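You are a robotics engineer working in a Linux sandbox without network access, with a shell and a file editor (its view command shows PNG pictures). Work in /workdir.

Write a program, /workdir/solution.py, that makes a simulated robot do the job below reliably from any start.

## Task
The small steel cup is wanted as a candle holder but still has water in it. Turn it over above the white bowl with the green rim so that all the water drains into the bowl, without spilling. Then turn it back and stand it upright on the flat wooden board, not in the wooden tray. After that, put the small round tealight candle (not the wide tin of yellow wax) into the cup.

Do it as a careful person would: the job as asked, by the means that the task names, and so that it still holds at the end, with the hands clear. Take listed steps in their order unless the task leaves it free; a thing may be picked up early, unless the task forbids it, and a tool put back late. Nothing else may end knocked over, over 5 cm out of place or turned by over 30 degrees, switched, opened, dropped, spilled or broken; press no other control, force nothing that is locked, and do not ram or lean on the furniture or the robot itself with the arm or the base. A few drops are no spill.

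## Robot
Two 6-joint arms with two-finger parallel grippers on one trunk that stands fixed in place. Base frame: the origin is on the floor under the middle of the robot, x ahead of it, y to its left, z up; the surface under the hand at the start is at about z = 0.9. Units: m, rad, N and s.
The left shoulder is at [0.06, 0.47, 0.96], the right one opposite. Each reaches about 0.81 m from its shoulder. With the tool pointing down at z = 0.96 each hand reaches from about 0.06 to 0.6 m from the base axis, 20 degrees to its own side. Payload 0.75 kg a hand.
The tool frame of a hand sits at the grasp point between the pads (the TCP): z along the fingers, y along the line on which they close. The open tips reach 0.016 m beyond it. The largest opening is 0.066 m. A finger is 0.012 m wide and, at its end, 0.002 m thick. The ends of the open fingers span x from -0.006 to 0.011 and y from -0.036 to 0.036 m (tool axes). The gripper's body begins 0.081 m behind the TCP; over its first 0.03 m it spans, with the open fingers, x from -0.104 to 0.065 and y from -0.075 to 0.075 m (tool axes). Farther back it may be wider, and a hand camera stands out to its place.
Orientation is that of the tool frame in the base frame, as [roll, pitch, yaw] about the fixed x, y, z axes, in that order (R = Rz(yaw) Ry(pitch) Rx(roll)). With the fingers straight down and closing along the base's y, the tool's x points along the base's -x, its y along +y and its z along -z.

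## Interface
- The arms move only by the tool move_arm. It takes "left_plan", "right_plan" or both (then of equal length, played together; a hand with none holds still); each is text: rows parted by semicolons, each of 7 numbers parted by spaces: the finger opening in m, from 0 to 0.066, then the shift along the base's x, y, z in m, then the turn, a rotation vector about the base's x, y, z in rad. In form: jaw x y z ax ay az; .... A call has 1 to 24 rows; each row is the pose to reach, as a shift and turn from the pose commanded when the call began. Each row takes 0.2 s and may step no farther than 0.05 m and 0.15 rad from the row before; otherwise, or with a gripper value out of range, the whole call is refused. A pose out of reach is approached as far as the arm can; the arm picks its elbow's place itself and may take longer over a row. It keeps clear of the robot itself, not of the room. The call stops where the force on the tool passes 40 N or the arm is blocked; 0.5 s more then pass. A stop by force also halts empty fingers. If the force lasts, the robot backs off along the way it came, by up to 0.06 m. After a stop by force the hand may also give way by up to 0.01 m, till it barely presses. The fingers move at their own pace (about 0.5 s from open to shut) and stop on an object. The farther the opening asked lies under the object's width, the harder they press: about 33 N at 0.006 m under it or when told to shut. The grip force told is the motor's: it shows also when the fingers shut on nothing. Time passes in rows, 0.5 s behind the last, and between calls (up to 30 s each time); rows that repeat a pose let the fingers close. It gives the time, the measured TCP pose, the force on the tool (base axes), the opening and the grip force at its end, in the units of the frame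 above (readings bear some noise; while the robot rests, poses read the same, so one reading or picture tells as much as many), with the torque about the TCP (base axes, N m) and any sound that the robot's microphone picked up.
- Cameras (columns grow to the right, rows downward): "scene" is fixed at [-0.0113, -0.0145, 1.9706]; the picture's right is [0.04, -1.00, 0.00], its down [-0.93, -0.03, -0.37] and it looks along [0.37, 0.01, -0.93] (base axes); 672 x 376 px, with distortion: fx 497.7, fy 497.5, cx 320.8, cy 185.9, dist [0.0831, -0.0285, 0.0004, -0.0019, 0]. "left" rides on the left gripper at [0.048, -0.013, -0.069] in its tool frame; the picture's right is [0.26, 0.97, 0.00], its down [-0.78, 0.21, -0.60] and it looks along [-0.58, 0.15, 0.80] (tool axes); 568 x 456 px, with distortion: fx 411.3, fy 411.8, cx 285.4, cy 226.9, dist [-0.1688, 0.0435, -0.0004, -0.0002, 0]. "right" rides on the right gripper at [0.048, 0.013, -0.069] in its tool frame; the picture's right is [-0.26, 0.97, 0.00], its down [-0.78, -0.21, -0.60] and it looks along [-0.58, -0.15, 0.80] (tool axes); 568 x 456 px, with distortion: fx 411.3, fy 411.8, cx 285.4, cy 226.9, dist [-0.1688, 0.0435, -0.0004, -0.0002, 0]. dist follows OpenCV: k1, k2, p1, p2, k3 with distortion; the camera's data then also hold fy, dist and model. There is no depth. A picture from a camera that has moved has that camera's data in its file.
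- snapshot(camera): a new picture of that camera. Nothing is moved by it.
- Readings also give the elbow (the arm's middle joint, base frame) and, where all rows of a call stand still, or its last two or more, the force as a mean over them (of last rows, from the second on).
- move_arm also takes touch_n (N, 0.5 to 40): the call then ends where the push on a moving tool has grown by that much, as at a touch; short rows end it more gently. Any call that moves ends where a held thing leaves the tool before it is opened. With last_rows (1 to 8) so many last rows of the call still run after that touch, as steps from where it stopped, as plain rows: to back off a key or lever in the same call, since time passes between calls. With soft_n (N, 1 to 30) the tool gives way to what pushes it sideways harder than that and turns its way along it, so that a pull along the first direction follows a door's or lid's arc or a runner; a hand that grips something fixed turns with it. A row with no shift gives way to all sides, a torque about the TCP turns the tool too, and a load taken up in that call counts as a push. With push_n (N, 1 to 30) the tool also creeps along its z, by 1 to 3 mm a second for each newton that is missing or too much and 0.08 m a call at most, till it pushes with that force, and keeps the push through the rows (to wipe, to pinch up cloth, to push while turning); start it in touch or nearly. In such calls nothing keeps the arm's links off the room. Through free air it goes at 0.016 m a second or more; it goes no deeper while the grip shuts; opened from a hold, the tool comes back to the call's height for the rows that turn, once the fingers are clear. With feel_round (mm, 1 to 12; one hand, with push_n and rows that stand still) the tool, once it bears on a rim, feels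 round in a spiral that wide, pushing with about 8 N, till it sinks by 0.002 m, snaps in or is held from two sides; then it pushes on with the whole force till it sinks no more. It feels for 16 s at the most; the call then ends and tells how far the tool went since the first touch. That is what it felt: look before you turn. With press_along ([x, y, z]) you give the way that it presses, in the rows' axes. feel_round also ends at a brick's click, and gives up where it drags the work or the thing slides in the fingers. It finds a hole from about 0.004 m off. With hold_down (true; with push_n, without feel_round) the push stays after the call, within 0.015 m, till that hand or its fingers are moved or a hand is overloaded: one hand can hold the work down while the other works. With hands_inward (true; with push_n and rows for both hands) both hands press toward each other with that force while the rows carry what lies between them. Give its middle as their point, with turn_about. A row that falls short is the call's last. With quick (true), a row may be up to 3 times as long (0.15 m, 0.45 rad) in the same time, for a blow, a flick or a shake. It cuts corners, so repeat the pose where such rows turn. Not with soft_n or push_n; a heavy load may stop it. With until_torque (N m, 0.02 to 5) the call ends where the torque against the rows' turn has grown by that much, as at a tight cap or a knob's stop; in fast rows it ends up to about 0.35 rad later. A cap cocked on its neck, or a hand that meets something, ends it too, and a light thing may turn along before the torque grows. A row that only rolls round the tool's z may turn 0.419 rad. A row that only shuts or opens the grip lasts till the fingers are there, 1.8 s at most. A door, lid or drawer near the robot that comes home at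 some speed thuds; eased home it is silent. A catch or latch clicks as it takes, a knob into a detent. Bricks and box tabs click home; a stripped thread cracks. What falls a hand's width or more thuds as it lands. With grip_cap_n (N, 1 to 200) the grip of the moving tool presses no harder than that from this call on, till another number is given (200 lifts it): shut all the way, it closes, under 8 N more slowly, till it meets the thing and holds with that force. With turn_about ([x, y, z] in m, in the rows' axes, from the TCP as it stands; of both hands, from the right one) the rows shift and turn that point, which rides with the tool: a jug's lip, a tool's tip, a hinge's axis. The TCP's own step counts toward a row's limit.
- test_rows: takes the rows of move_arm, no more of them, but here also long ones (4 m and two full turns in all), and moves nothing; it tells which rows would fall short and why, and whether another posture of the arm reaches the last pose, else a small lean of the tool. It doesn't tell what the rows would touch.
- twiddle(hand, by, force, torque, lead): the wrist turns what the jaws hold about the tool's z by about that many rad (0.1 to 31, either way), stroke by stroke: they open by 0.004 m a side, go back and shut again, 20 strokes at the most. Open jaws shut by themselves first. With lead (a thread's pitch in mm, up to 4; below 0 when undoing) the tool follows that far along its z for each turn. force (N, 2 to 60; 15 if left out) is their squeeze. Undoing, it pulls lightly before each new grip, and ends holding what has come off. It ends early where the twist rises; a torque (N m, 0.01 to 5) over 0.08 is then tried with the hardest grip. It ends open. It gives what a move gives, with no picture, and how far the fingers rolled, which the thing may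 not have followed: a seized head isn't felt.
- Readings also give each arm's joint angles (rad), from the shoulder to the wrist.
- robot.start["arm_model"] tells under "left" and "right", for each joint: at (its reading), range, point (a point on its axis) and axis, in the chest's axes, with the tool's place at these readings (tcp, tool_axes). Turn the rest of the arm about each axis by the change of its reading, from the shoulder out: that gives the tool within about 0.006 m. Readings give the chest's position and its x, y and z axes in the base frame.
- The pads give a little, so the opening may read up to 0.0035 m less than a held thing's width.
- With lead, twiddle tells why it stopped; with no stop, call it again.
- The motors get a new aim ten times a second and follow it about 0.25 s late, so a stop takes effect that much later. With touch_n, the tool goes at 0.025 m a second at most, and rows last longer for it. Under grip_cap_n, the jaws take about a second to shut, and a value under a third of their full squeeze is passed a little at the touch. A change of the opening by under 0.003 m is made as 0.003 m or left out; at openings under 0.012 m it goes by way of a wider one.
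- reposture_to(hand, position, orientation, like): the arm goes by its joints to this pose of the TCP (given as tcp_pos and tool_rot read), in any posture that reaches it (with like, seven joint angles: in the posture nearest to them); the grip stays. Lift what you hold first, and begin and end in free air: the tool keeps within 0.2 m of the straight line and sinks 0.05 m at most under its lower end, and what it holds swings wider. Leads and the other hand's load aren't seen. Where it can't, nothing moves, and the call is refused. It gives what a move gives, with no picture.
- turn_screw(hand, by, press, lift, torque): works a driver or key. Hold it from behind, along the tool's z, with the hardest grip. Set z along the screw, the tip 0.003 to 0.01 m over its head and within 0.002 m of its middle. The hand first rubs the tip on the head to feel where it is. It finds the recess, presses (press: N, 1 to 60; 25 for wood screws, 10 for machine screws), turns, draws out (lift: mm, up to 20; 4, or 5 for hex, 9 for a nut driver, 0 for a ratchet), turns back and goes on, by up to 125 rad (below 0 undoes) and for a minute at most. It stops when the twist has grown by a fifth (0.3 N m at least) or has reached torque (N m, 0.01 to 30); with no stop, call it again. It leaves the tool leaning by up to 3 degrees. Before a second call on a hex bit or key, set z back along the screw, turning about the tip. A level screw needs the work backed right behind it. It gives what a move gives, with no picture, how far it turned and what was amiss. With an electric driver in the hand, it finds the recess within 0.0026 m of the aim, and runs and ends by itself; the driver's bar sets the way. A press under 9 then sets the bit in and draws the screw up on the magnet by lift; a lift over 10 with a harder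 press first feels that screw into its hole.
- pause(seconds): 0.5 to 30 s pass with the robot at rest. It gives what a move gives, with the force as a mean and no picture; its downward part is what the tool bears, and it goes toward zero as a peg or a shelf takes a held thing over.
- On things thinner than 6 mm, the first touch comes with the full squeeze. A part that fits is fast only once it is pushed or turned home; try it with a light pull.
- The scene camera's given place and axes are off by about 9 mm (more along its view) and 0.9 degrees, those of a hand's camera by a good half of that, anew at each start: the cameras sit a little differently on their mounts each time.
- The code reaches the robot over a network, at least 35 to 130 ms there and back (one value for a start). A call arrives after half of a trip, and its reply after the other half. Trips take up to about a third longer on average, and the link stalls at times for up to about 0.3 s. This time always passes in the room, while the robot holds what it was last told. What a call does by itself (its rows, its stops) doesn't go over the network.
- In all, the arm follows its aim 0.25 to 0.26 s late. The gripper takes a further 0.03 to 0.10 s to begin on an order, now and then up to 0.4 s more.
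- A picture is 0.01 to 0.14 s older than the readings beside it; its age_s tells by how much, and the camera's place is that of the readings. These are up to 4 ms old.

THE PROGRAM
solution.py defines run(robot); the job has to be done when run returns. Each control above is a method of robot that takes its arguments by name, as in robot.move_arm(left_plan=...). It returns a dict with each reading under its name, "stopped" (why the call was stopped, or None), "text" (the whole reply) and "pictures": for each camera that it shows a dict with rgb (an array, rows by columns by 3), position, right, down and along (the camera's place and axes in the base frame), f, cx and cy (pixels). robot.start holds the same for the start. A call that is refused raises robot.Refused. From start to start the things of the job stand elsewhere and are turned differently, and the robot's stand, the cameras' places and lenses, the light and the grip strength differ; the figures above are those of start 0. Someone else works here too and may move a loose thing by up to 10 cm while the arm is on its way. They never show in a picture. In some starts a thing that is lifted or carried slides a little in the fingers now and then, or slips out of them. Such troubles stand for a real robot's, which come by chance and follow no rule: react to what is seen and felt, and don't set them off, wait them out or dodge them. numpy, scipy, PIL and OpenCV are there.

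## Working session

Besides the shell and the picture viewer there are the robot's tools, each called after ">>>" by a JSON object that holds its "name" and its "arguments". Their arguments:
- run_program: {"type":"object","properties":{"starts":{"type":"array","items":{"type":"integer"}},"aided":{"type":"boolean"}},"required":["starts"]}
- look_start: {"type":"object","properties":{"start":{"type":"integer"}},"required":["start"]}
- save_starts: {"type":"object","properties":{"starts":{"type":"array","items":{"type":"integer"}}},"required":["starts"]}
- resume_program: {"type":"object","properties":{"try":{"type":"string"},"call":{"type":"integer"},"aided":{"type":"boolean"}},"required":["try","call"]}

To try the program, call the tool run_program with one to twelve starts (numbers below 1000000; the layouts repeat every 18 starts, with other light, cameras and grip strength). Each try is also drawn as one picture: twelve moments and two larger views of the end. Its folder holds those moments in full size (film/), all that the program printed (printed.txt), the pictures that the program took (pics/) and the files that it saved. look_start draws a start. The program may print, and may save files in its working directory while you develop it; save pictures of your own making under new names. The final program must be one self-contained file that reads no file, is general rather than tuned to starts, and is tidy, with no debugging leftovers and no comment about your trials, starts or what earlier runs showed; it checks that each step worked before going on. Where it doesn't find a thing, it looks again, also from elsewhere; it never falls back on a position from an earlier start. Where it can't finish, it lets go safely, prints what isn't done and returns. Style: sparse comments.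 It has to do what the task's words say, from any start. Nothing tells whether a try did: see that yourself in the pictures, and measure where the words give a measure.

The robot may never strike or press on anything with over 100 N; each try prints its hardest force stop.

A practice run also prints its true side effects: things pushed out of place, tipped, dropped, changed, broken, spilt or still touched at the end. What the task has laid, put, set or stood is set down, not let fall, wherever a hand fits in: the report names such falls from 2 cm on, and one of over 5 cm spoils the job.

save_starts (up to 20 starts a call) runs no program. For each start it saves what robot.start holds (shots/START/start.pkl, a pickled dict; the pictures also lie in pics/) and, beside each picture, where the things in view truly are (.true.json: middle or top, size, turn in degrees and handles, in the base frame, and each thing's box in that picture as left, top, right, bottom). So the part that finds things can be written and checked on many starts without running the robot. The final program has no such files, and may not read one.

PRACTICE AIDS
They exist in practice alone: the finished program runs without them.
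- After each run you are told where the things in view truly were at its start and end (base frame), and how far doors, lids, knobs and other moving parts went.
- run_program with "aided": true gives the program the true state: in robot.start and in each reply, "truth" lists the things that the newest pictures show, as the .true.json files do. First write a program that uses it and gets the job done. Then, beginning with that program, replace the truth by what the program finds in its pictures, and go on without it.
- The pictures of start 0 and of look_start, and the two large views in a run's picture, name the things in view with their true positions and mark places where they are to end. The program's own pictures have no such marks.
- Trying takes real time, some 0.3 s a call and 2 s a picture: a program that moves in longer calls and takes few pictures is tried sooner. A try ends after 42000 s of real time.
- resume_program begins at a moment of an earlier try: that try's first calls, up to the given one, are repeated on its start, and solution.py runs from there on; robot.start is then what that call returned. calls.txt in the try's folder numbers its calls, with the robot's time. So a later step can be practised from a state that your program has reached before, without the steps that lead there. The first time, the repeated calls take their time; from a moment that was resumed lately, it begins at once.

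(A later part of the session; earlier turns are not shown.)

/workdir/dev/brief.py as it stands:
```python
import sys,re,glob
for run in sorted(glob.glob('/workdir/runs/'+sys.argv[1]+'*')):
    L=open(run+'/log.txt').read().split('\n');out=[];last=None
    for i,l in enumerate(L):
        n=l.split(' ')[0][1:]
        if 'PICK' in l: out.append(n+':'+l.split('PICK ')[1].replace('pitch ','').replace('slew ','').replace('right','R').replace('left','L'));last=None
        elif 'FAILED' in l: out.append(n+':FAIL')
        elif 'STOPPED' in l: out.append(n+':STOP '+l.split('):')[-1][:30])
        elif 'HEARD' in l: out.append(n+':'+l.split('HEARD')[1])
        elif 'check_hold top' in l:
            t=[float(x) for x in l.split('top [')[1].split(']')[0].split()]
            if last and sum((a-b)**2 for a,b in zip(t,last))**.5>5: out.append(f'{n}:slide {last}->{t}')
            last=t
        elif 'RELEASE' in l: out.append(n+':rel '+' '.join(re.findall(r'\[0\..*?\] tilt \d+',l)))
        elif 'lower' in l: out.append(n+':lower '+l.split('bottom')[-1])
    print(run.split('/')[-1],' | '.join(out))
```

>>> {"name": "run_program", "arguments": {"starts": [12,18,19,20,21,22,23,24,25,26,27,28], "aided": true}}

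```text
start 12: the program ran to its end; ended at 188 s after 139 calls; force stops 0; side effects: none; picture: runs/027_start12/film.png
truly, at the start (base frame, m): steel cup middle [0.244, 0.226, 0.925], turned -91.0 degrees; soup bowl middle [0.535, 0.156, 0.928], turned 79.0 degrees; dry cheese board middle [0.327, -0.176, 0.91], turned -27.0 degrees; tealight middle [0.401, 0.106, 0.91], turned 79.0 degrees; market tray middle [0.373, -0.5, 0.93], turned 90.0 degrees; felt waxing pad middle [0.333, 0.37, 0.925], turned 97.0 degrees; comfrey packet middle [0.48, 0.52, 0.909], turned 86.0 degrees; soap press lever middle [0.701, 0.4, 1.113], turned to -0.0 degrees (shut 0.0, open 53.0); open board wax tin middle [0.563, -0.73, 0.912], turned -90.0 degrees; cider bottle middle [0.66, -0.29, 0.988], turned 92.0 degrees
truly, at the end (base frame, m): steel cup middle [0.311, -0.144, 0.945], turned -153.0 degrees; soup bowl middle [0.535, 0.156, 0.928], turned 79.0 degrees; dry cheese board middle [0.327, -0.176, 0.91], turned -27.0 degrees; tealight middle [0.312, -0.144, 0.934], turned 40.0 degrees; market tray middle [0.373, -0.5, 0.93], turned 90.0 degrees; felt waxing pad middle [0.333, 0.37, 0.925], turned 97.0 degrees; open board wax tin middle [0.563, -0.73, 0.912], turned -90.0 degrees; cider bottle middle [0.66, -0.29, 0.988], turned 92.0 degrees
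truly, parts that move: soap press lever turns from 0 (shut) to 53 (open) degrees: -0 at the start, -0 to -0 on the way, -0 at the end; bottle capper lever turns from 0 (shut) to 53 (open) degrees: -0 at the start, -0 to -0 on the way, -0 at the end
The job is done.

start 18: the program ran to its end; ended at 306 s after 207 calls; force stops 0; side effects: none; picture: runs/027_start18/film.png
truly, at the start (base frame, m): steel cup middle [0.375, 0.148, 0.925], turned 165.0 degrees; soup bowl middle [0.467, 0.028, 0.928], turned -8.0 degrees; dry cheese board middle [0.452, -0.213, 0.91], turned 6.0 degrees; tealight middle [0.322, -0.05, 0.91], turned -126.0 degrees; felt waxing pad middle [0.41, 0.374, 0.925], turned 97.0 degrees; market tray middle [0.45, -0.496, 0.93], turned 90.0 degrees; comfrey packet middle [0.53, 0.57, 0.909], turned 86.0 degrees
truly, at the end (base frame, m): steel cup middle [0.441, -0.219, 0.945], turned 118.0 degrees; soup bowl middle [0.467, 0.028, 0.928], turned -8.0 degrees; dry cheese board middle [0.452, -0.213, 0.91], turned 6.0 degrees; tealight middle [0.441, -0.219, 0.934], turned -153.0 degrees; felt waxing pad middle [0.41, 0.374, 0.925], turned 97.0 degrees; comfrey packet middle [0.53, 0.57, 0.909], turned 86.0 degrees; market tray middle [0.45, -0.496, 0.93], turned 90.0 degrees
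truly, parts that move: bottle capper lever turns from 0 (shut) to 53 (open) degrees: -0 at the start, -0 to -0 on the way, -0 at the end; soap press lever turns from 0 (shut) to 53 (open) degrees: -0 at the start, -0 to -0 on the way, -0 at the end
can't find the cup
can't find the cup
can't find the cup
can't find the cup
can't find the cup
The job is done.

start 19: the program ran to its end; ended at 154 s after 115 calls; force stops 0; side effects: none; picture: runs/027_start19/film.png
truly, at the start (base frame, m): steel cup middle [0.389, 0.182, 0.925], turned 178.0 degrees; soup bowl middle [0.545, 0.202, 0.928], turned 122.0 degrees; dry cheese board middle [0.428, -0.168, 0.91], turned -178.0 degrees; tealight middle [0.342, -0.022, 0.91], turned -142.0 degrees; market tray middle [0.449, -0.5, 0.93], turned 90.0 degrees; felt waxing pad middle [0.409, 0.37, 0.925], turned 97.0 degrees; cider bottle middle [0.66, -0.29, 0.988], turned 92.0 degrees
truly, at the end (base frame, m): steel cup middle [0.386, -0.154, 0.945], turned 135.0 degrees; soup bowl middle [0.545, 0.202, 0.928], turned 122.0 degrees; dry cheese board middle [0.428, -0.168, 0.91], turned -178.0 degrees; tealight middle [0.385, -0.155, 0.934], turned -168.0 degrees; market tray middle [0.449, -0.5, 0.93], turned 90.0 degrees; felt waxing pad middle [0.409, 0.37, 0.925], turned 97.0 degrees; comfrey packet middle [0.48, 0.52, 0.909], turned 86.0 degrees; soap press lever middle [0.701, 0.4, 1.113], turned to -0.0 degrees (shut 0.0, open 53.0); cider bottle middle [0.66, -0.29, 0.988], turned 92.0 degrees
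truly, parts that move: soap press lever turns from 0 (shut) to 53 (open) degrees: -0 at the start, -0 to -0 on the way, -0 at the end; bottle capper lever turns from 0 (shut) to 53 (open) degrees: -0 at the start, -0 to -0 on the way, -0 at the end
the tealight is not where it was seen
The job is done.

start 20: the program ran to its end; ended at 352 s after 232 calls; force stops 1, the hardest at 50 N; side effects: dredger tipped; spilled 37 ml or g; something was spilt; picture: runs/027_start20/film.png
truly, at the start (base frame, m): steel cup middle [0.456, 0.11, 0.925], turned -87.0 degrees; soup bowl middle [0.502, -0.09, 0.928], turned -87.0 degrees; dry cheese board middle [0.364, -0.321, 0.91], turned 159.0 degrees; tealight middle [0.28, -0.149, 0.91], turned -144.0 degrees; comfrey packet middle [0.48, 0.32, 0.909], turned 86.0 degrees; felt waxing pad middle [0.36, 0.219, 0.925], turned 97.0 degrees; bottle capper lever middle [0.703, -0.32, 1.244], turned to -0.0 degrees (shut 0.0, open 53.0)
truly, at the end (base frame, m): steel cup middle [0.629, 0.084, 0.926], turned 30.0 degrees; soup bowl middle [0.502, -0.09, 0.928], turned -87.0 degrees; dry cheese board middle [0.364, -0.321, 0.91], turned 159.0 degrees; tealight middle [0.28, -0.149, 0.91], turned -144.0 degrees; market tray middle [0.4, -0.651, 0.93], turned 90.0 degrees; comfrey packet middle [0.48, 0.32, 0.909], turned 86.0 degrees; felt waxing pad middle [0.36, 0.219, 0.925], turned 97.0 degrees; cider bottle middle [0.66, -0.49, 0.988], turned 92.0 degrees; bottle capper lever middle [0.703, -0.32, 1.244], turned to -0.0 degrees (shut 0.0, open 53.0)
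truly, parts that move: bottle capper lever turns from 0 (shut) to 53 (open) degrees: -0 at the start, -0 to -0 on the way, -0 at the end; soap press lever turns from 0 (shut) to 53 (open) degrees: -0 at the start, -0 to -0 on the way, -0 at the end
the left arm stopped in row 7 (left hand): the held thing left the tool; the commanded pose is now the measured one
can't find the cup
can't find the cup
can't find the cup
can't find the cup
can't find the cup
the right arm stopped in row 1 (right hand): the force on the tool passed its limit at 50 N (the readings are from after the stop); the commanded pose is now the measured one
the cup is not where it was seen
can't find the cup
the cup is not where it was seen
the cup is not where it was seen
Not done: empty the cup into the bowl; stand the cup on the board; put the tealight into the cup; check the result

start 21: the program ran to its end; ended at 159 s after 113 calls; force stops 0; side effects: none; picture: runs/027_start21/film.png
truly, at the start (base frame, m): steel cup middle [0.467, 0.26, 0.925], turned -101.0 degrees; soup bowl middle [0.458, 0.113, 0.928], turned 156.0 degrees; dry cheese board middle [0.417, -0.165, 0.91], turned -71.0 degrees; tealight middle [0.285, 0.027, 0.91], turned 68.0 degrees; market tray middle [0.37, -0.5, 0.93], turned 90.0 degrees; felt waxing pad middle [0.33, 0.37, 0.925], turned 97.0 degrees; open board wax tin middle [0.56, -0.73, 0.912], turned -90.0 degrees; cider bottle middle [0.66, -0.29, 0.988], turned 92.0 degrees
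truly, at the end (base frame, m): steel cup middle [0.409, -0.131, 0.945], turned -78.0 degrees; soup bowl middle [0.458, 0.113, 0.928], turned 156.0 degrees; dry cheese board middle [0.417, -0.165, 0.91], turned -71.0 degrees; tealight middle [0.409, -0.13, 0.934], turned 49.0 degrees; market tray middle [0.37, -0.5, 0.93], turned 90.0 degrees; felt waxing pad middle [0.33, 0.37, 0.925], turned 97.0 degrees; open board wax tin middle [0.56, -0.73, 0.912], turned -90.0 degrees
truly, parts that move: soap press lever turns from 0 (shut) to 53 (open) degrees: -0 at the start, -0 to -0 on the way, -0 at the end; bottle capper lever turns from 0 (shut) to 53 (open) degrees: -0 at the start, -0 to -0 on the way, -0 at the end
The job is done.

start 22: the program ran to its end; ended at 175 s after 134 calls; force stops 0; side effects: none; picture: runs/027_start22/film.png
truly, at the start (base frame, m): steel cup middle [0.283, 0.146, 0.925], turned -27.0 degrees; soup bowl middle [0.532, 0.072, 0.928], turned 144.0 degrees; dry cheese board middle [0.337, -0.26, 0.91], turned -167.0 degrees; tealight middle [0.509, -0.099, 0.91], turned 29.0 degrees; market tray middle [0.4, -0.58, 0.93], turned 90.0 degrees; felt waxing pad middle [0.36, 0.29, 0.925], turned 97.0 degrees; comfrey packet middle [0.48, 0.52, 0.909], turned 86.0 degrees; soap press lever middle [0.701, 0.4, 1.113], turned to -0.0 degrees (shut 0.0, open 53.0); cider bottle middle [0.66, -0.29, 0.988], turned 92.0 degrees
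truly, at the end (base frame, m): steel cup middle [0.345, -0.26, 0.945], turned -58.0 degrees; soup bowl middle [0.532, 0.072, 0.928], turned 144.0 degrees; dry cheese board middle [0.337, -0.26, 0.91], turned -167.0 degrees; tealight middle [0.345, -0.261, 0.934], turned 12.0 degrees; market tray middle [0.4, -0.58, 0.93], turned 90.0 degrees; felt waxing pad middle [0.36, 0.29, 0.925], turned 97.0 degrees; comfrey packet middle [0.48, 0.52, 0.909], turned 86.0 degrees; soap press lever middle [0.701, 0.4, 1.113], turned to -0.0 degrees (shut 0.0, open 53.0)
truly, parts that move: soap press lever turns from 0 (shut) to 53 (open) degrees: -0 at the start, -0 to -0 on the way, -0 at the end; bottle capper lever turns from 0 (shut) to 53 (open) degrees: -0 at the start, -0 to -0 on the way, -0 at the end
the bowl is not where it was seen
The job is done.

start 23: the program ran to its end; ended at 159 s after 119 calls; force stops 0; side effects: none; picture: runs/027_start23/film.png
truly, at the start (base frame, m): steel cup middle [0.386, 0.261, 0.925], turned -24.0 degrees; soup bowl middle [0.513, 0.085, 0.928], turned -168.0 degrees; dry cheese board middle [0.355, -0.11, 0.91], turned 1.0 degrees; tealight middle [0.255, 0.056, 0.91], turned 135.0 degrees; market tray middle [0.337, -0.55, 0.93], turned 90.0 degrees; felt waxing pad middle [0.297, 0.32, 0.925], turned 97.0 degrees; comfrey packet middle [0.48, 0.47, 0.909], turned 86.0 degrees; soap press lever middle [0.701, 0.35, 1.113], turned to -0.0 degrees (shut 0.0, open 53.0); cider bottle middle [0.66, -0.34, 0.988], turned 92.0 degrees
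truly, at the end (base frame, m): steel cup middle [0.339, -0.109, 0.945], turned 6.0 degrees; soup bowl middle [0.513, 0.085, 0.928], turned -168.0 degrees; dry cheese board middle [0.355, -0.11, 0.91], turned 1.0 degrees; tealight middle [0.34, -0.11, 0.934], turned 117.0 degrees; market tray middle [0.337, -0.55, 0.93], turned 90.0 degrees; felt waxing pad middle [0.297, 0.32, 0.925], turned 97.0 degrees; cider bottle middle [0.66, -0.34, 0.988], turned 92.0 degrees
truly, parts that move: soap press lever turns from 0 (shut) to 53 (open) degrees: -0 at the start, -0 to -0 on the way, -0 at the end; bottle capper lever turns from 0 (shut) to 53 (open) degrees: -0 at the start, -0 to -0 on the way, -0 at the end
The job is done.

start 24: the program ran to its end; ended at 211 s after 137 calls; force stops 0; side effects: none; picture: runs/027_start24/film.png
truly, at the start (base frame, m): steel cup middle [0.389, 0.22, 0.925], turned -48.0 degrees; soup bowl middle [0.492, -0.059, 0.928], turned -5.0 degrees; dry cheese board middle [0.411, -0.248, 0.91], turned 177.0 degrees; tealight middle [0.368, -0.014, 0.91], turned 78.0 degrees; market tray middle [0.45, -0.533, 0.93], turned 90.0 degrees; felt waxing pad middle [0.41, 0.337, 0.925], turned 97.0 degrees; comfrey packet middle [0.53, 0.57, 0.909], turned 86.0 degrees
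truly, at the end (base frame, m): steel cup middle [0.412, -0.25, 0.945], turned -154.0 degrees; soup bowl middle [0.492, -0.059, 0.928], turned -5.0 degrees; dry cheese board middle [0.411, -0.248, 0.91], turned 177.0 degrees; tealight middle [0.411, -0.249, 0.934], turned 84.0 degrees; market tray middle [0.45, -0.533, 0.93], turned 90.0 degrees; felt waxing pad middle [0.41, 0.337, 0.925], turned 97.0 degrees; comfrey packet middle [0.53, 0.57, 0.909], turned 86.0 degrees
truly, parts that move: bottle capper lever turns from 0 (shut) to 53 (open) degrees: -0 at the start, -0 to -0 on the way, -0 at the end
the cup can't be turned over as it is held
the cup can't be turned over as it is held
The job is done.

start 25: the program ran to its end; ended at 153 s after 110 calls; force stops 0; side effects: none; picture: runs/027_start25/film.png
truly, at the start (base frame, m): steel cup middle [0.323, 0.199, 0.925], turned -174.0 degrees; soup bowl middle [0.435, 0.057, 0.928], turned 127.0 degrees; dry cheese board middle [0.388, -0.193, 0.91], turned -77.0 degrees; tealight middle [0.292, 0.085, 0.91], turned 173.0 degrees; market tray middle [0.4, -0.521, 0.93], turned 90.0 degrees; felt waxing pad middle [0.36, 0.349, 0.925], turned 97.0 degrees
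truly, at the end (base frame, m): steel cup middle [0.365, -0.157, 0.945], turned 137.0 degrees; soup bowl middle [0.435, 0.057, 0.928], turned 127.0 degrees; dry cheese board middle [0.388, -0.193, 0.91], turned -77.0 degrees; tealight middle [0.364, -0.157, 0.934], turned 151.0 degrees; market tray middle [0.4, -0.521, 0.93], turned 90.0 degrees; felt waxing pad middle [0.36, 0.349, 0.925], turned 97.0 degrees; comfrey packet middle [0.48, 0.57, 0.909], turned 86.0 degrees
truly, parts that move: soap press lever turns from 0 (shut) to 53 (open) degrees: -0 at the start, -0 to -0 on the way, -0 at the end; bottle capper lever turns from 0 (shut) to 53 (open) degrees: -0 at the start, -0 to -0 on the way, -0 at the end
the tealight is not where it was seen
The job is done.

start 26: the program ran to its end; ended at 179 s after 129 calls; force stops 0; side effects: none; picture: runs/027_start26/film.png
truly, at the start (base frame, m): steel cup middle [0.37, 0.075, 0.925], turned -74.0 degrees; soup bowl middle [0.529, 0.031, 0.928], turned 159.0 degrees; dry cheese board middle [0.347, -0.296, 0.91], turned -176.0 degrees; tealight middle [0.368, -0.138, 0.91], turned -108.0 degrees; comfrey packet middle [0.48, 0.42, 0.909], turned 86.0 degrees; felt waxing pad middle [0.36, 0.238, 0.925], turned 97.0 degrees; soap press lever middle [0.701, 0.3, 1.113], turned to -0.0 degrees (shut 0.0, open 53.0)
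truly, at the end (base frame, m): steel cup middle [0.348, -0.29, 0.945], turned -103.0 degrees; soup bowl middle [0.529, 0.031, 0.928], turned 159.0 degrees; dry cheese board middle [0.347, -0.296, 0.91], turned -176.0 degrees; tealight middle [0.348, -0.29, 0.934], turned -123.0 degrees; market tray middle [0.4, -0.632, 0.93], turned 90.0 degrees; comfrey packet middle [0.48, 0.42, 0.909], turned 86.0 degrees; felt waxing pad middle [0.36, 0.238, 0.925], turned 97.0 degrees; cider bottle middle [0.66, -0.39, 0.988], turned 92.0 degrees; soap press lever middle [0.701, 0.3, 1.113], turned to -0.0 degrees (shut 0.0, open 53.0)
truly, parts that move: soap press lever turns from 0 (shut) to 53 (open) degrees: -0 at the start, -0 to -0 on the way, -0 at the end; bottle capper lever turns from 0 (shut) to 53 (open) degrees: -0 at the start, -0 to -0 on the way, -0 at the end
The job is done.

start 27: the program ran to its end; ended at 179 s after 131 calls; force stops 0; side effects: none; picture: runs/027_start27/film.png
truly, at the start (base frame, m): steel cup middle [0.308, 0.178, 0.925], turned 100.0 degrees; soup bowl middle [0.474, 0.135, 0.928], turned 49.0 degrees; dry cheese board middle [0.347, -0.119, 0.91], turned 151.0 degrees; tealight middle [0.316, 0.105, 0.91], turned 28.0 degrees; market tray middle [0.353, -0.45, 0.93], turned 90.0 degrees; felt waxing pad middle [0.313, 0.42, 0.925], turned 97.0 degrees; open board wax tin middle [0.543, -0.68, 0.912], turned -90.0 degrees; ink pad middle [0.633, -0.63, 0.906], turned 90.0 degrees
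truly, at the end (base frame, m): steel cup middle [0.348, -0.121, 0.945], turned 131.0 degrees; soup bowl middle [0.474, 0.135, 0.928], turned 49.0 degrees; dry cheese board middle [0.347, -0.119, 0.91], turned 151.0 degrees; tealight middle [0.348, -0.121, 0.934], turned 2.0 degrees; market tray middle [0.353, -0.45, 0.93], turned 90.0 degrees; felt waxing pad middle [0.313, 0.42, 0.925], turned 97.0 degrees; open board wax tin middle [0.543, -0.68, 0.912], turned -90.0 degrees
truly, parts that move: soap press lever turns from 0 (shut) to 53 (open) degrees: -0 at the start, -0 to -0 on the way, -0 at the end; bottle capper lever turns from 0 (shut) to 53 (open) degrees: -0 at the start, -0 to -0 on the way, -0 at the end
The job is done.

start 28: the program ran to its end; ended at 146 s after 109 calls; force stops 0; side effects: none; picture: runs/027_start28/film.png
truly, at the start (base frame, m): steel cup middle [0.298, 0.196, 0.925], turned -49.0 degrees; soup bowl middle [0.522, 0.097, 0.928], turned -114.0 degrees; dry cheese board middle [0.388, -0.161, 0.91], turned 2.0 degrees; tealight middle [0.394, 0.035, 0.91], turned -132.0 degrees; market tray middle [0.338, -0.5, 0.93], turned 90.0 degrees; felt waxing pad middle [0.298, 0.37, 0.925], turned 97.0 degrees; open board wax tin middle [0.528, -0.73, 0.912], turned -90.0 degrees; cider bottle middle [0.66, -0.29, 0.988], turned 92.0 degrees
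truly, at the end (base frame, m): steel cup middle [0.373, -0.144, 0.945], turned -87.0 degrees; soup bowl middle [0.522, 0.097, 0.928], turned -115.0 degrees; dry cheese board middle [0.388, -0.161, 0.91], turned 2.0 degrees; tealight middle [0.373, -0.145, 0.934], turned -147.0 degrees; market tray middle [0.338, -0.5, 0.93], turned 90.0 degrees; felt waxing pad middle [0.298, 0.37, 0.925], turned 97.0 degrees; comfrey packet middle [0.48, 0.52, 0.909], turned 86.0 degrees; soap press lever middle [0.701, 0.4, 1.113], turned to -0.0 degrees (shut 0.0, open 53.0); open board wax tin middle [0.528, -0.73, 0.912], turned -90.0 degrees; cider bottle middle [0.66, -0.29, 0.988], turned 92.0 degrees
truly, parts that move: soap press lever turns from 0 (shut) to 53 (open) degrees: -0 at the start, -0 to -0 on the way, -0 at the end; bottle capper lever turns from 0 (shut) to 53 (open) degrees: -0 at the start, -0 to -0 on the way, -0 at the end
the tealight is not where it was seen
The job is done.
```

```bash
cd /workdir/dev && python3 brief.py 027 | cut -c1-900
```

```text
027_start12 7:L cup 50 30 | 28:slide [-10.2, 0.6, -12.7]->[-12.7, 0.9, -18.4] | 34:slide [-12.7, 0.9, -18.4]->[-15.0, 1.7, -23.1] | 49:lower  919.3 | 58:L tealight 80 15 | 83:lower  899.0 | 84:rel [0.313, -0.147, 0.945] tilt 0 [0.33, -0.011, 0.91] tilt 0 | 90:R tealight 90 0 | 113:rel [0.311, -0.144, 0.945] tilt 0 [0.311, -0.144, 0.964] tilt 1 | 119:rel [0.311, -0.145, 0.945] tilt 0 [0.312, -0.143, 0.974] tilt 1
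027_start18 6:R cup 45 -30 | 43:lower  925.2 | 51:R tealight 90 0 | 77:rel [0.443, -0.22, 0.945] tilt 0 [0.441, -0.22, 0.969] tilt 1 | 109:FAIL | 130:FAIL | 151:FAIL | 172:FAIL | 193:FAIL
027_start19 7:L cup 45 30 | 53:lower  915.4 | 62:R tealight 90 0 | 66:FAIL | 72:R tealight 90 0 | 102:rel [0.386, -0.153, 0.945] tilt 0 [0.385, -0.155, 0.969] tilt 2
027_start20 8:L cup 68 30 | 22:STOP  the held thing left the tool; | 22:FAIL | 46:FAIL | 67:FAIL | 88:FAIL | 109:FAIL | 130:FAIL | 146:R cup 45 -15 | 152:STOP  the force on the tool passed  | 152:FAIL | 169:R cup 45 -15 | 171:FAIL | 193:FAIL | 209:R cup 45 -15 | 211:FAIL | 228:R cup 45 -15 | 230:FAIL
027_start21 7:L cup 45 -60 | 41:slide [-12.7, -0.7, -11.7]->[-15.1, -2.4, -17.0] | 50:lower  919.8 | 67:R tealight 80 0 | 91:rel [0.411, -0.131, 0.945] tilt 0 [0.411, -0.132, 0.969] tilt 4 | 97:rel [0.409, -0.131, 0.945] tilt 0 [0.409, -0.132, 0.974] tilt 3
027_start22 6:L cup 45 30 | 22:FAIL | 49:lower  901.3 | 54:R cup 68 0 | 81:lower  919.7 | 89:R tealight 72 15 | 120:rel [0.346, -0.261, 0.945] tilt 0 [0.346, -0.262, 0.97] tilt 1
027_start23 7:L cup 60 -60 | 46:lower  921.2 | 71:R tealight 80 0 | 98:rel [0.341, -0.11, 0.945] tilt 0 [0.34, -0.11, 0.972] tilt 3
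027_start24 6:L cup 68 30 | 20:slide [-3.1, -0.3, -17.3]->[-0.3, 0.3, -11.0] | 27:lower  900.5 | 32:R cup 45 -15 | 52:FAIL | 61:FAIL | 74:slide [-5.5, -1.4, -8.7]->[-5.5, 2.0, -14.0] | 78:slide [-5.5, 2.0, -14.0]->[-5.9, -1.2, -8.8] | 91:lower  924.2 | 99:R tealight 80 -30 | 124:rel [0.412, -0.25, 0.945] tilt 0 [0.411, -0.25, 0.971] tilt 2
027_start25 7:L cup 45 30 | 32:slide [-13.9, -0.7, -10.5]->[-20.9, 0.2, -20.4] | 47:lower  918.9 | 56:R tealight 72 -15 | 61:FAIL | 67:R tealight 90 0 | 83:slide [3.2, -1.9, 6.9]->[2.8, -1.6, 14.8] | 96:rel [0.363, -0.156, 0.945] tilt 0 [0.364, -0.157, 0.961] tilt 6
027_start26 7:L cup 45 30 | 22:slide [-9.7, -1.2, -12.7]->[-13.3, 1.0, -7.5] | 25:slide [-13.3, 1.0, -7.5]->[-12.5, 0.9, -12.7] | 44:lower  901.6 | 50:R cup 68 0 | 80:lower  915.1 | 88:R tealight 90 0 | 116:rel [0.348, -0.291, 0.945] tilt 0 [0.347, -0.291, 0.971] tilt 2
027_start27 7:L cup 50 -30 | 48:lower  920.2 | 57:L tealight 80 0 | 80:lower  897.9 | 81:rel [0.348, -0.121, 0.945] tilt 0 [0.298, 0.074, 0.91] tilt 0 | 86:R tealight 72 0 | 111:rel [0.348, -0.121, 0.945] tilt 0 [0.347, -0.121, 0.969] tilt 1
027_start28 7:L cup 45 30 | 46:lower  921.2 | 55:R tealight 72 0 | 60:FAIL | 66:R tealight 90 0 | 96:rel [0.371, -0.146, 0.945] tilt 0 [0.373, -0.145, 0.968] tilt 4
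```

```bash
cd /workdir/runs && head -75 027_start20/log.txt | cut -c1-190
```

```text
[0 0s] STEP prepare
[1 1s] move l to [ 300.  470. 1160.] err [1.4 1.7 3.5] rot 0.7 w 66.0
[2 1s] calibrate True [-0.5 -5.3 -3.4]
[3 4s] move r to [ 300. -470. 1160.] err [ 0.4 -0.9  6.2] rot 1.0 w 66.0
[4 4s] calibrate True [1. 2. 4.]
[5 4s] notice (0.03,) board False  true [0.364, -0.321, 0.91] tilt 0
[5 4s] notice (0.03,) bowl False  true [0.502, -0.09, 0.928] tilt 0
[5 4s] notice (0.03,) cup False  true [0.456, 0.11, 0.925] tilt 0
[5 4s] notice (0.03,) tealight False  true [0.28, -0.149, 0.91] tilt 0
[6 4s] notice () board True [ 372. -297.  920.] true [0.364, -0.321, 0.91] tilt 0
[6 4s] notice () bowl True [510. -72. 955.] true [0.502, -0.09, 0.928] tilt 0
[6 4s] notice () cup True [468. 126. 950.] true [0.456, 0.11, 0.925] tilt 0
[6 4s] notice () tealight True [ 290. -132.  918.] true [0.28, -0.149, 0.91] tilt 0
[7 4s] STEP empty_cup
[8 4s] notice (0.03,) bowl True [510. -72. 955.] true [0.502, -0.09, 0.928] tilt 0
[8 4s] notice (0.03,) cup True [468. 126. 950.] true [0.456, 0.11, 0.925] tilt 0
[8 4s] PICK left cup pitch 68 slew 30
[8 4s] grip (0.066, 200) w 66.0 at [ 301.4  471.7 1163.5]
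[9 15s] move l to [ 425.  134. 1019.] err [-2.1  0.1 -5.7] rot 0.9 w 66.0
[10 15s] fit cup [454. 114. 949.] off [-14.4 -12.4  -1.4] axis [0.5 1. ] sup 0.89 shown 0.83 true [0.456, 0.11, 0.925] tilt 0
[11 17s] move l to [428. 119. 981.] err [-1.4 -0.2 -0.4] rot 0.3 w 66.0 within 0.004
[12 17s] fit cup [454. 114. 949.] off [0.1 0.8 0.7] axis [0.1 1.7] sup 0.85 shown 1.00 true [0.456, 0.11, 0.925] tilt 0
[15 22s] move l to [432. 118. 932.] err [ 1.   1.  -1.6] rot 0.4 w 66.0 within 0.003
[16 22s] fit cup [456. 114. 949.] off [ 1.8 -0.1 -0.2] axis [1.2 0.3] sup 0.88 shown 1.00 true [0.456, 0.11, 0.925] tilt 0
[16 22s] register [-12.5 -11.7   0. ]
[17 24s] move l to [457. 114. 932.] err [ 0.1 -1.3  0.6] rot 1.1 w 66.0 within 0.002
[19 26s] grip (0, 200) w 52.3 at [457.4 112.5 933.4]
[20 28s] move l to [457. 112. 958.] err [ 0.3  0.1 -1.2] rot 0.3 w 52.3
[21 28s] fit cup [454. 113. 973.] off [-1.7 -1.2  0.2] axis [-0.8 -0.5] sup 0.88 shown 0.65 true [0.456, 0.11, 0.949] tilt 0
[21 28s] check_hold top [ -2.7  -0.5 -16.2] pitch 68 w 52.3 secure True
[22 31s] STOPPED stopped in row 7 (left hand): the held thing left the tool; the commanded pose is now the measured one
[22 31s] move TROUBLE the left arm stopped in row 7 (left hand): the held thing left the tool; the commanded pose is now the measured one
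[22 31s] FAILED
[22 31s] STEP recover
[24 37s] move l to [ 300.  470. 1160.] err [-1.6 -1.4  1.9] rot 0.9 w 0.0
[26 39s] grip (0.066, 200) w 65.8 at [ 298.6  469.4 1162. ]
[26 39s] grip (0.066, 200) w 66.0 at [ 298.9 -471.5 1165.9]
[26 39s] STEP empty_cup
[27 39s] notice (0.03,) bowl True [498. -84. 955.] true [0.502, -0.09, 0.928] tilt 0
[27 39s] notice (0.03,) cup False  true [0.629, 0.084, 0.926] tilt 86
[28 39s] notice () cup False  true [0.629, 0.084, 0.926] tilt 86
[29 42s] move l to [ 246.  235. 1160.] err [-1.4 -2.7  0.4] rot 0.7 w 65.8
[30 42s] notice () cup False  true [0.629, 0.084, 0.926] tilt 86
[31 44s] move l to [ 330.  340. 1160.] err [-0.5  0.6 -1.3] rot 0.3 w 65.8
[32 44s] fit cup [626. 200. 953.] off [-16.4  19.7   2.9] axis [-1.  -1.9] sup 0.49 shown 1.00 true [0.629, 0.084, 0.926] tilt 86
[32 44s] notice () cup False  true [0.629, 0.084, 0.926] tilt 86
[33 48s] move l to [ 140.  181. 1160.] err [ 0.8 -0.5  2.1] rot 0.2 w 65.8
[34 48s] notice () cup False  true [0.629, 0.084, 0.926] tilt 86
[35 52s] move l to [ 360.  470. 1160.] err [-2.9  1.9 -0.4] rot 0.5 w 65.8
[36 52s] notice () cup False  true [0.629, 0.084, 0.926] tilt 86
[37 53s] move l to [ 300.  470. 1160.] err [ 2.   0.3 -0.5] rot 0.4 w 65.8
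[38 56s] move r to [ 246. -235. 1160.] err [2.8 2.8 4.4] rot 1.3 w 66.0
[39 56s] notice () cup False  true [0.629, 0.084, 0.926] tilt 86
[40 58s] move r to [ 330. -340. 1160.] err [-0.6  1.8  0.3] rot 0.8 w 66.0
[41 58s] fit cup [ 579. -324.  957.] off [-10.9  -0.1   7.2] axis [-1.3 -2.6] sup 0.63 shown 1.00 true [0.629, 0.084, 0.926] tilt 86
[41 58s] notice () cup False  true [0.629, 0.084, 0.926] tilt 86
[42 62s] move r to [ 140. -181. 1160.] err [ 1.3 -1.3 -1.8] rot 0.3 w 66.0
[43 62s] notice () cup False  true [0.629, 0.084, 0.926] tilt 86
[44 66s] move r to [ 360. -470. 1160.] err [ 1.3 -0.5 -0.1] rot 0.2 w 66.0
[45 66s] notice () cup False  true [0.629, 0.084, 0.926] tilt 86
[46 68s] move r to [ 300. -470. 1160.] err [-1.6 -1.1 -2.1] rot 1.1 w 66.0
[46 68s] FAILED
[46 68s] STEP recover
[47 69s] grip (0.066, 200) w 65.8 at [ 299.9  470.1 1158.5]
[47 69s] grip (0.066, 200) w 66.0 at [ 297.9 -471.1 1157.7]
[47 69s] STEP empty_cup
[48 69s] notice (0.03,) bowl True [498. -84. 955.] true [0.502, -0.09, 0.928] tilt 0
[48 69s] notice (0.03,) cup False  true [0.629, 0.084, 0.926] tilt 86
[49 69s] notice () cup False  true [0.629, 0.084, 0.926] tilt 86
[50 72s] move l to [ 246.  235. 1160.] err [-0.3 -2.4  0.6] rot 0.2 w 65.8
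[51 72s] fit cup [679. 156. 912.] off [ 40.8 -13.8 -38. ] axis [4.7 1.1] sup 0.63 shown 0.68 true [0.629, 0.084, 0.926] tilt 86
[51 72s] notice () cup False  true [0.629, 0.084, 0.926] tilt 86
[52 75s] move l to [ 330.  340. 1160.] err [-1.5 -0.1 -1.8] rot 0.7 w 65.8
[53 75s] fit cup [584. 182. 970.] off [-58.2   8.3  20. ] axis [-2.  3.] sup 0.55 shown 1.00 true [0.629, 0.084, 0.926] tilt 86
[53 75s] notice () cup False  true [0.629, 0.084, 0.926] tilt 86
```

View /workdir/runs/027_start20/film.png

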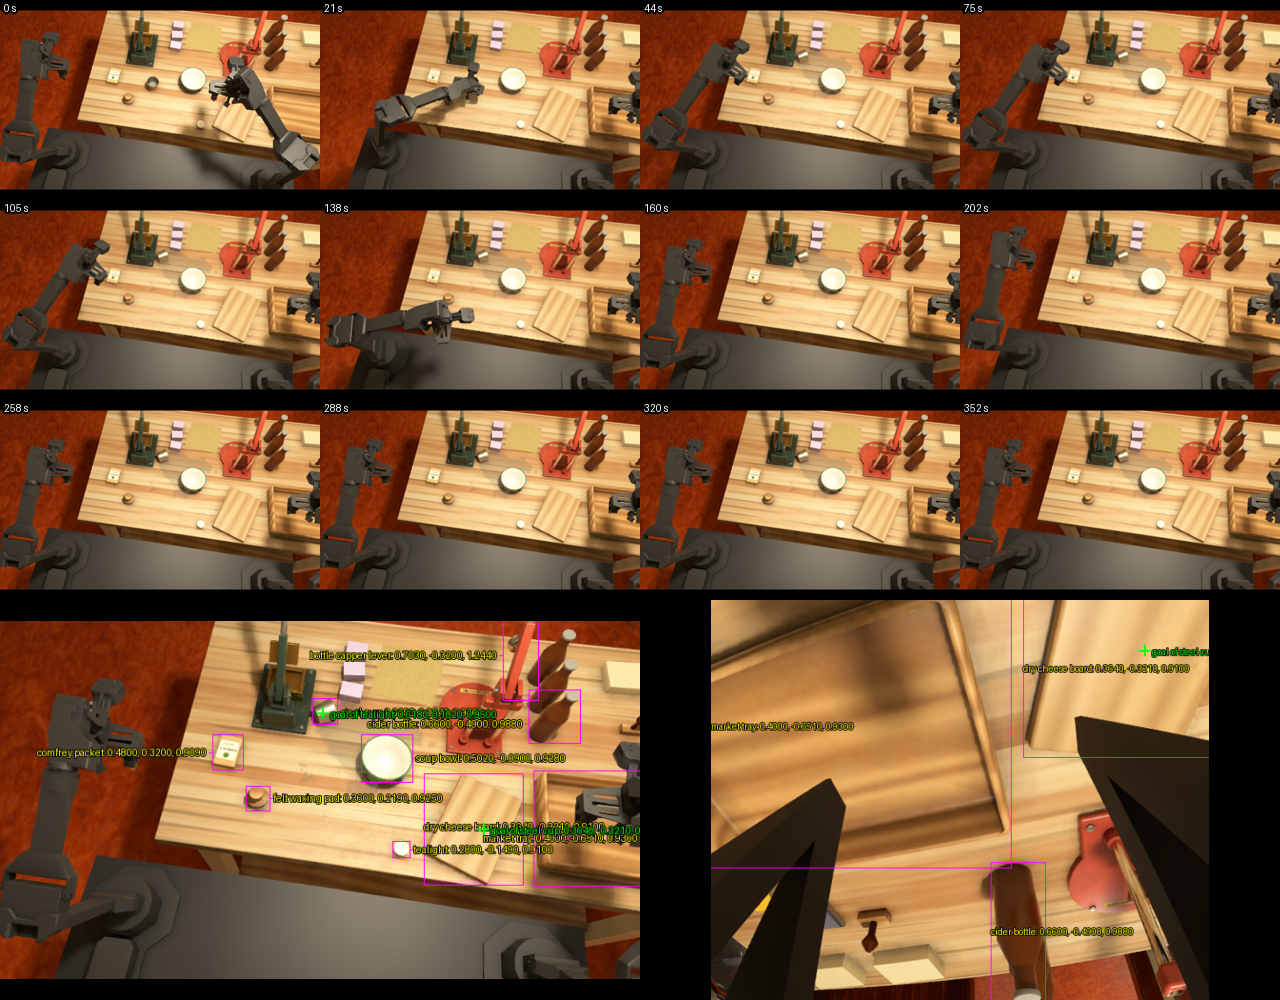

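```bash
cd /workdir/runs && grep -n "" 027_start18/log.txt | sed -n '/STEP confirm/,$p' | grep -v "move [lr] to\|grip (" | cut -c1-170 | head -24; echo ...; tail -12 027_start18/log.txt | cut -c1-170; echo; echo == 22; grep "^\[2[0-9] " 027_start22/log.txt | cut -c1-170;  echo == 24; grep "^\[\(19\|2[0-2]\|4[4-9]\|5[0-9]\|6[0-9]\|7[0-9]\) " 027_start24/log.txt | grep -v "notice\|grip (" | cut -c1-170
```

```text
112:[88 127s] STEP confirm
114:[90 131s] likeness 0.85
115:[90 131s] notice (0.03,) board True [ 451. -216.  920.] true [0.452, -0.213, 0.91] tilt 0
116:[90 131s] notice (0.03,) cup False  true [0.441, -0.219, 0.945] tilt 0
117:[91 131s] notice () cup False  true [0.441, -0.219, 0.945] tilt 0
119:[93 135s] notice () cup False  true [0.441, -0.219, 0.945] tilt 0
121:[95 138s] notice () cup False  true [0.441, -0.219, 0.945] tilt 0
123:[97 141s] notice () cup False  true [0.441, -0.219, 0.945] tilt 0
125:[99 145s] notice () cup False  true [0.441, -0.219, 0.945] tilt 0
128:[102 150s] notice () cup False  true [0.441, -0.219, 0.945] tilt 0
130:[104 152s] notice () cup False  true [0.441, -0.219, 0.945] tilt 0
132:[106 155s] notice () cup False  true [0.441, -0.219, 0.945] tilt 0
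134:[108 160s] notice () cup False  true [0.441, -0.219, 0.945] tilt 0
136:[109 162s] FAILED
137:[109 162s] STEP recover
140:[110 163s] STEP confirm
141:[111 163s] likeness 0.85
142:[111 163s] notice (0.03,) board True [ 451. -216.  920.] true [0.452, -0.213, 0.91] tilt 0
143:[111 163s] notice (0.03,) cup False  true [0.441, -0.219, 0.945] tilt 0
144:[112 163s] notice () cup False  true [0.441, -0.219, 0.945] tilt 0
146:[114 167s] notice () cup False  true [0.441, -0.219, 0.945] tilt 0
148:[116 169s] notice () cup False  true [0.441, -0.219, 0.945] tilt 0
150:[118 172s] notice () cup False  true [0.441, -0.219, 0.945] tilt 0
152:[120 176s] notice () cup False  true [0.441, -0.219, 0.945] tilt 0
...
[199 294s] move l to [ 330.  340. 1160.] err [ 0.5 -1.   0.3] rot 0.7 w 66.1
[200 294s] notice () cup False  true [0.441, -0.219, 0.945] tilt 0
[201 297s] move l to [ 140.  181. 1160.] err [ 1.5  3.2 -1.7] rot 0.7 w 66.1
[202 297s] notice () cup False  true [0.441, -0.219, 0.945] tilt 0
[203 301s] move l to [ 360.  470. 1160.] err [ 0.4 -1.   0.2] rot 0.4 w 66.1
[204 301s] notice () cup False  true [0.441, -0.219, 0.945] tilt 0
[205 302s] move l to [ 300.  470. 1160.] err [ 0.8  1.1 -0.4] rot 0.2 w 66.1
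[206 306s] move r to [ 246. -235. 1160.] err [-1.7  0.5 -0.2] rot 0.4 w 65.8
[207 306s] fit cup [976. 840. 672.] off [ 361.8  531.6 -278.3] axis [8.  8.3] sup 0.48 shown 1.00 true [0.441, -0.219, 0.945] tilt 0
[207 306s] fit cup [ 435. -233.  986.] off [-18.1 -10.2  16.3] axis [-2.1 -0.9] sup 0.92 shown 0.46 true [0.441, -0.219, 0.945] tilt 0
[207 306s] notice () cup True [ 453. -223.  970.] true [0.441, -0.219, 0.945] tilt 0
[207 306s] END

== 22
[20 31s] move l to [ 457.   69. 1040.] err [4.1 2.5 0.2] rot 0.8 w 50.8
[21 31s] fit cup [ 458.   75. 1060.] off [-1.4  2.2  2.6] axis [0.1 3.3] sup 0.92 shown 0.39 true [0.458, 0.071, 1.036] tilt 6
[21 31s] check_hold top [-11.3   0.3 -16.7] pitch 45 w 50.8 secure True
[22 31s] fit bowl [539.  75. 954.] off [-10.8 -17.5  -1.2] axis [ 0.3 -0.4] sup 0.72 shown 0.13 true [0.532, 0.072, 0.928] tilt 0
[22 31s] FAILED
[22 31s] STEP recover
[23 34s] grip (0.066, 200) w 66.1 at [ 300.1 -469.8 1157.9]
[23 34s] STEP empty_cup
[24 34s] notice (0.03,) bowl True [550.  92. 955.] true [0.532, 0.072, 0.928] tilt 0
[25 37s] move l to [ 457.   69. 1040.] err [ 1.7  1.  -0.5] rot 0.3 w 50.8
[26 37s] fit cup [ 455.   73. 1059.] off [-0.1 -0.1 -0.4] axis [0.8 2.7] sup 0.92 shown 0.42 true [0.456, 0.069, 1.035] tilt 5
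[26 37s] check_hold top [-11.    0.2 -16.5] pitch 45 w 50.8 secure True
[27 37s] fit bowl [540.  74. 953.] off [ -9.6 -17.9  -1.7] axis [ 0.4 -0.5] sup 0.76 shown 0.14 true [0.532, 0.072, 0.928] tilt 0
[27 37s] register [ -8.9 -18.6   0. ]
[28 40s] move l to [ 526.   98. 1009.] err [ 2.5 -0.5  2.2] rot 1.4 w 50.8 within 0.006
[29 40s] fit cup [ 526.  101. 1031.] off [-0.  -0.2  0.4] axis [-0.2  3.6] sup 0.92 shown 0.40 true [0.526, 0.097, 1.007] tilt 6
[29 40s] check_hold top [-11.4   0.1 -16.7] pitch 45 w 50.8 secure True
== 24
[19 30s] move l to [ 359.  142. 1038.] err [ 0.9 -1.1  0.7] rot 0.6 w 54.8
[20 30s] fit cup [ 357.  144. 1049.] off [ 0.2  0.6 -6.9] axis [-0.3  5.1] sup 0.87 shown 0.60 true [0.357, 0.144, 1.023] tilt 4
[20 30s] check_hold top [ -0.3   0.3 -11. ] pitch 68 w 54.8 secure True
[21 34s] move l to [358. 141. 958.] err [-2.3 -2.9  1. ] rot 0.8 w 54.8 within 0.004
[22 34s] fit cup [354. 141. 969.] off [ 0.1  0.1 -0.1] axis [0.  5.5] sup 0.82 shown 0.60 true [0.355, 0.142, 0.943] tilt 4
[22 34s] check_hold top [ -0.2   0.5 -11. ] pitch 68 w 54.8 secure True
[45 67s] move r to [353. 145. 937.] err [-1.   0.7  1.1] rot 0.4 w 65.9 within 0.002
[48 71s] move r to [352. 147. 966.] err [-1.5  1.3 -0.3] rot 0.1 w 54.3
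[49 71s] fit cup [356. 148. 975.] off [ 5.2  2.3 -3.2] axis [6.5 1.8] sup 0.78 shown 0.54 true [0.355, 0.142, 0.951] tilt 1
[49 71s] fit cup [325. 137. 972.] off [-19.7  -2.1   4.9] axis [-25.2 -26.6] sup 0.54 shown 0.46 true [0.355, 0.142, 0.951] tilt 1
[49 71s] fit cup [355. 152. 986.] off [ 7.1 10.4 16.9] axis [-12.9  -8.6] sup 0.52 shown 0.87 true [0.355, 0.142, 0.951] tilt 1
[49 71s] fit cup [363. 161. 978.] off [12.4 16.   7.3] axis [0.7 1.9] sup 0.52 shown 0.93 true [0.355, 0.142, 0.951] tilt 1
[49 71s] fit cup [354. 148. 976.] off [-0.3 -0.7  6.3] axis [3.7 3.4] sup 0.83 shown 0.50 true [0.355, 0.142, 0.951] tilt 1
[49 71s] fit cup [367. 161. 964.] off [10.1  8.2 -3.9] axis [22.  20.4] sup 0.43 shown 0.66 true [0.355, 0.142, 0.951] tilt 1
[49 71s] check_hold top [-9.1 -2.1 -5.8] pitch 39 w 54.3 secure True
[50 79s] move r to [ 394.  -22. 1040.] err [1.4 0.8 4.6] rot 0.5 w 54.3
[51 79s] fit cup [ 409.   -6. 1071.] off [11.1 16.6 16. ] axis [-9.3  0.1] sup 0.52 shown 0.79 true [0.4, -0.028, 1.028] tilt 4
[51 79s] fit cup [ 392.  -28. 1046.] off [ 0.7 -1.   0.6] axis [-21.7 -20.4] sup 0.57 shown 0.64 true [0.4, -0.028, 1.028] tilt 4
[51 79s] fit cup [ 408.  -10. 1066.] off [13.4 15.4 19. ] axis [-14.3 -16. ] sup 0.52 shown 0.80 true [0.4, -0.028, 1.028] tilt 4
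[51 79s] fit cup [ 395.  -23. 1057.] off [-3.4 -0.1 10. ] axis [-3.2 -1.3] sup 0.71 shown 0.46 true [0.4, -0.028, 1.028] tilt 4
[51 79s] fit cup [ 414.  -23. 1050.] off [12.5 -2.2  4.2] axis [15.2 -2.7] sup 0.56 shown 0.66 true [0.4, -0.028, 1.028] tilt 4
[51 79s] fit cup [ 422.  -12. 1059.] off [17.4  7.5 14.9] axis [21.8 17.4] sup 0.36 shown 0.90 true [0.4, -0.028, 1.028] tilt 4
[51 79s] check_hold top [-8.7 -0.5 -9.4] pitch 39 w 54.3 secure True
[52 79s] fit bowl [515. -45. 954.] off [30.6 12.3 -1.4] axis [0.2 1. ] sup 0.72 shown 0.26 true [0.492, -0.059, 0.928] tilt 0
[52 79s] register [-13.9  -3.    0. ]
[52 79s] FAILED
[52 79s] STEP recover
[53 84s] STEP empty_cup
[56 91s] move r to [ 320. -376. 1040.] err [-1.9 -0.9  2.5] rot 0.4 w 54.0
[59 100s] move r to [ 394.  -23. 1040.] err [-0.5  1.6  1.4] rot 0.2 w 54.0
[60 100s] fit cup [ 392.  -24. 1051.] off [-0.7 -0.9 -3.4] axis [-6.2 -2.7] sup 0.92 shown 0.44 true [0.397, -0.029, 1.025] tilt 5
[60 100s] check_hold top [-5.3 -0.9 -8. ] pitch 46 w 54.0 secure True
[61 100s] fit bowl [506. -43. 956.] off [21.6 14.5  1.5] axis [-0.6  1.2] sup 0.78 shown 0.22 true [0.492, -0.059, 0.928] tilt 0
[61 100s] register [ 6.8 13.3  0. ]
[61 100s] FAILED
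[61 100s] STEP recover
[62 103s] STEP empty_cup
[64 107s] move r to [ 409.  -28. 1040.] err [ 4.7 -3.   1.2] rot 1.0 w 54.0
[65 107s] fit cup [ 426.  -25. 1051.] off [13.5  7.5  0.5] axis [-3.9 -1.4] sup 0.58 shown 0.84 true [0.415, -0.037, 1.027] tilt 1
[65 107s] fit cup [ 400.  -43. 1051.] off [-7.8 -5.  11.2] axis [-29.1 -21.5] sup 0.40 shown 0.69 true [0.415, -0.037, 1.027] tilt 1
[65 107s] fit cup [ 419.  -31. 1066.] off [ 9.   4.8 24.2] axis [ -8.7 -15. ] sup 0.45 shown 0.83 true [0.415, -0.037, 1.027] tilt 1
[65 107s] fit cup [ 423.  -25. 1052.] off [10.1  8.   9.2] axis [2.9 3. ] sup 0.68 shown 0.65 true [0.415, -0.037, 1.027] tilt 1
[65 107s] fit cup [ 420.  -31. 1052.] off [ 4.1 -0.4  9.2] axis [9.8 4.6] sup 0.60 shown 0.53 true [0.415, -0.037, 1.027] tilt 1
[65 107s] fit cup [ 432.  -16. 1060.] off [14.  11.7 19.3] axis [15.3 19.2] sup 0.38 shown 0.89 true [0.415, -0.037, 1.027] tilt 1
[65 107s] check_hold top [-5.3 -0.9 -8. ] pitch 46 w 54.0 secure True
[66 107s] fit bowl [498. -48. 956.] off [-6.4 -7.9  1.4] axis [-0.2 -0.7] sup 0.76 shown 0.15 true [0.492, -0.059, 0.928] tilt 0
[66 107s] register [0.  4.4 0. ]
[67 113s] move r to [ 482.  -76. 1019.] err [0.6 0.5 0.9] rot 0.7 w 54.0 within 0.006
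[68 113s] fit cup [ 482.  -78. 1030.] off [ 0.1 -0.6  0.6] axis [-1.2  0.1] sup 0.92 shown 0.44 true [0.484, -0.081, 1.006] tilt 0
[68 113s] check_hold top [-5.5 -1.4 -8.7] pitch 46 w 54.0 secure True
[69 113s] fit bowl [493. -55. 954.] off [-3.9 -6.  -0.7] axis [ 0. -0.] sup 0.95 shown 0.18 true [0.492, -0.059, 0.928] tilt 0
[69 113s] register [-3.8 -1.6  0. ]
[70 116s] move r to [ 496.  -64. 1008.] err [ 1.2 -0.7  1.2] rot 0.1 w 54.0
[74 124s] fit cup [ 487.  -39. 1152.] off [4.5 1.3 1.1] axis [-8.4 16.6] sup 0.76 shown 0.53 true [0.495, -0.06, 1.168] tilt 161
[74 124s] fit cup [ 492.  -33. 1134.] off [ 16.5   8.7 -13.5] axis [-36.7   8.2] sup 0.38 shown 0.98 true [0.495, -0.06, 1.168] tilt 161
[74 124s] fit cup [ 494.  -33. 1130.] off [ 15.5   8.1 -14.9] axis [-28.3   8.8] sup 0.39 shown 1.00 true [0.495, -0.06, 1.168] tilt 161
[74 124s] fit cup [ 478.  -43. 1147.] off [-4.3 -2.4  4.1] axis [-13.4  12.3] sup 0.83 shown 0.46 true [0.495, -0.06, 1.168] tilt 161
[74 124s] fit cup [ 492.  -38. 1154.] off [ 5.7  2.8 11.6] axis [ 3.5 22.5] sup 0.65 shown 0.55 true [0.495, -0.06, 1.168] tilt 161
[74 124s] fit cup [ 497.  -32. 1101.] off [  6.8   8.6 -41.8] axis [14.5 13.1] sup 0.50 shown 0.58 true [0.495, -0.06, 1.168] tilt 161
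[74 124s] check_hold top [ -5.5   2.  -14. ] pitch 46 w 53.7 secure True
[77 135s] STEP stand_cup
[78 135s] fit cup [ 497.  -67. 1015.] off [ 4.9  0.3 -3.5] axis [-0.1  0.6] sup 0.91 shown 0.44 true [0.498, -0.071, 0.991] tilt 1
[78 135s] check_hold top [-5.9 -1.2 -8.8] pitch 46 w 53.7 secure True
[79 135s] likeness 0.97
```

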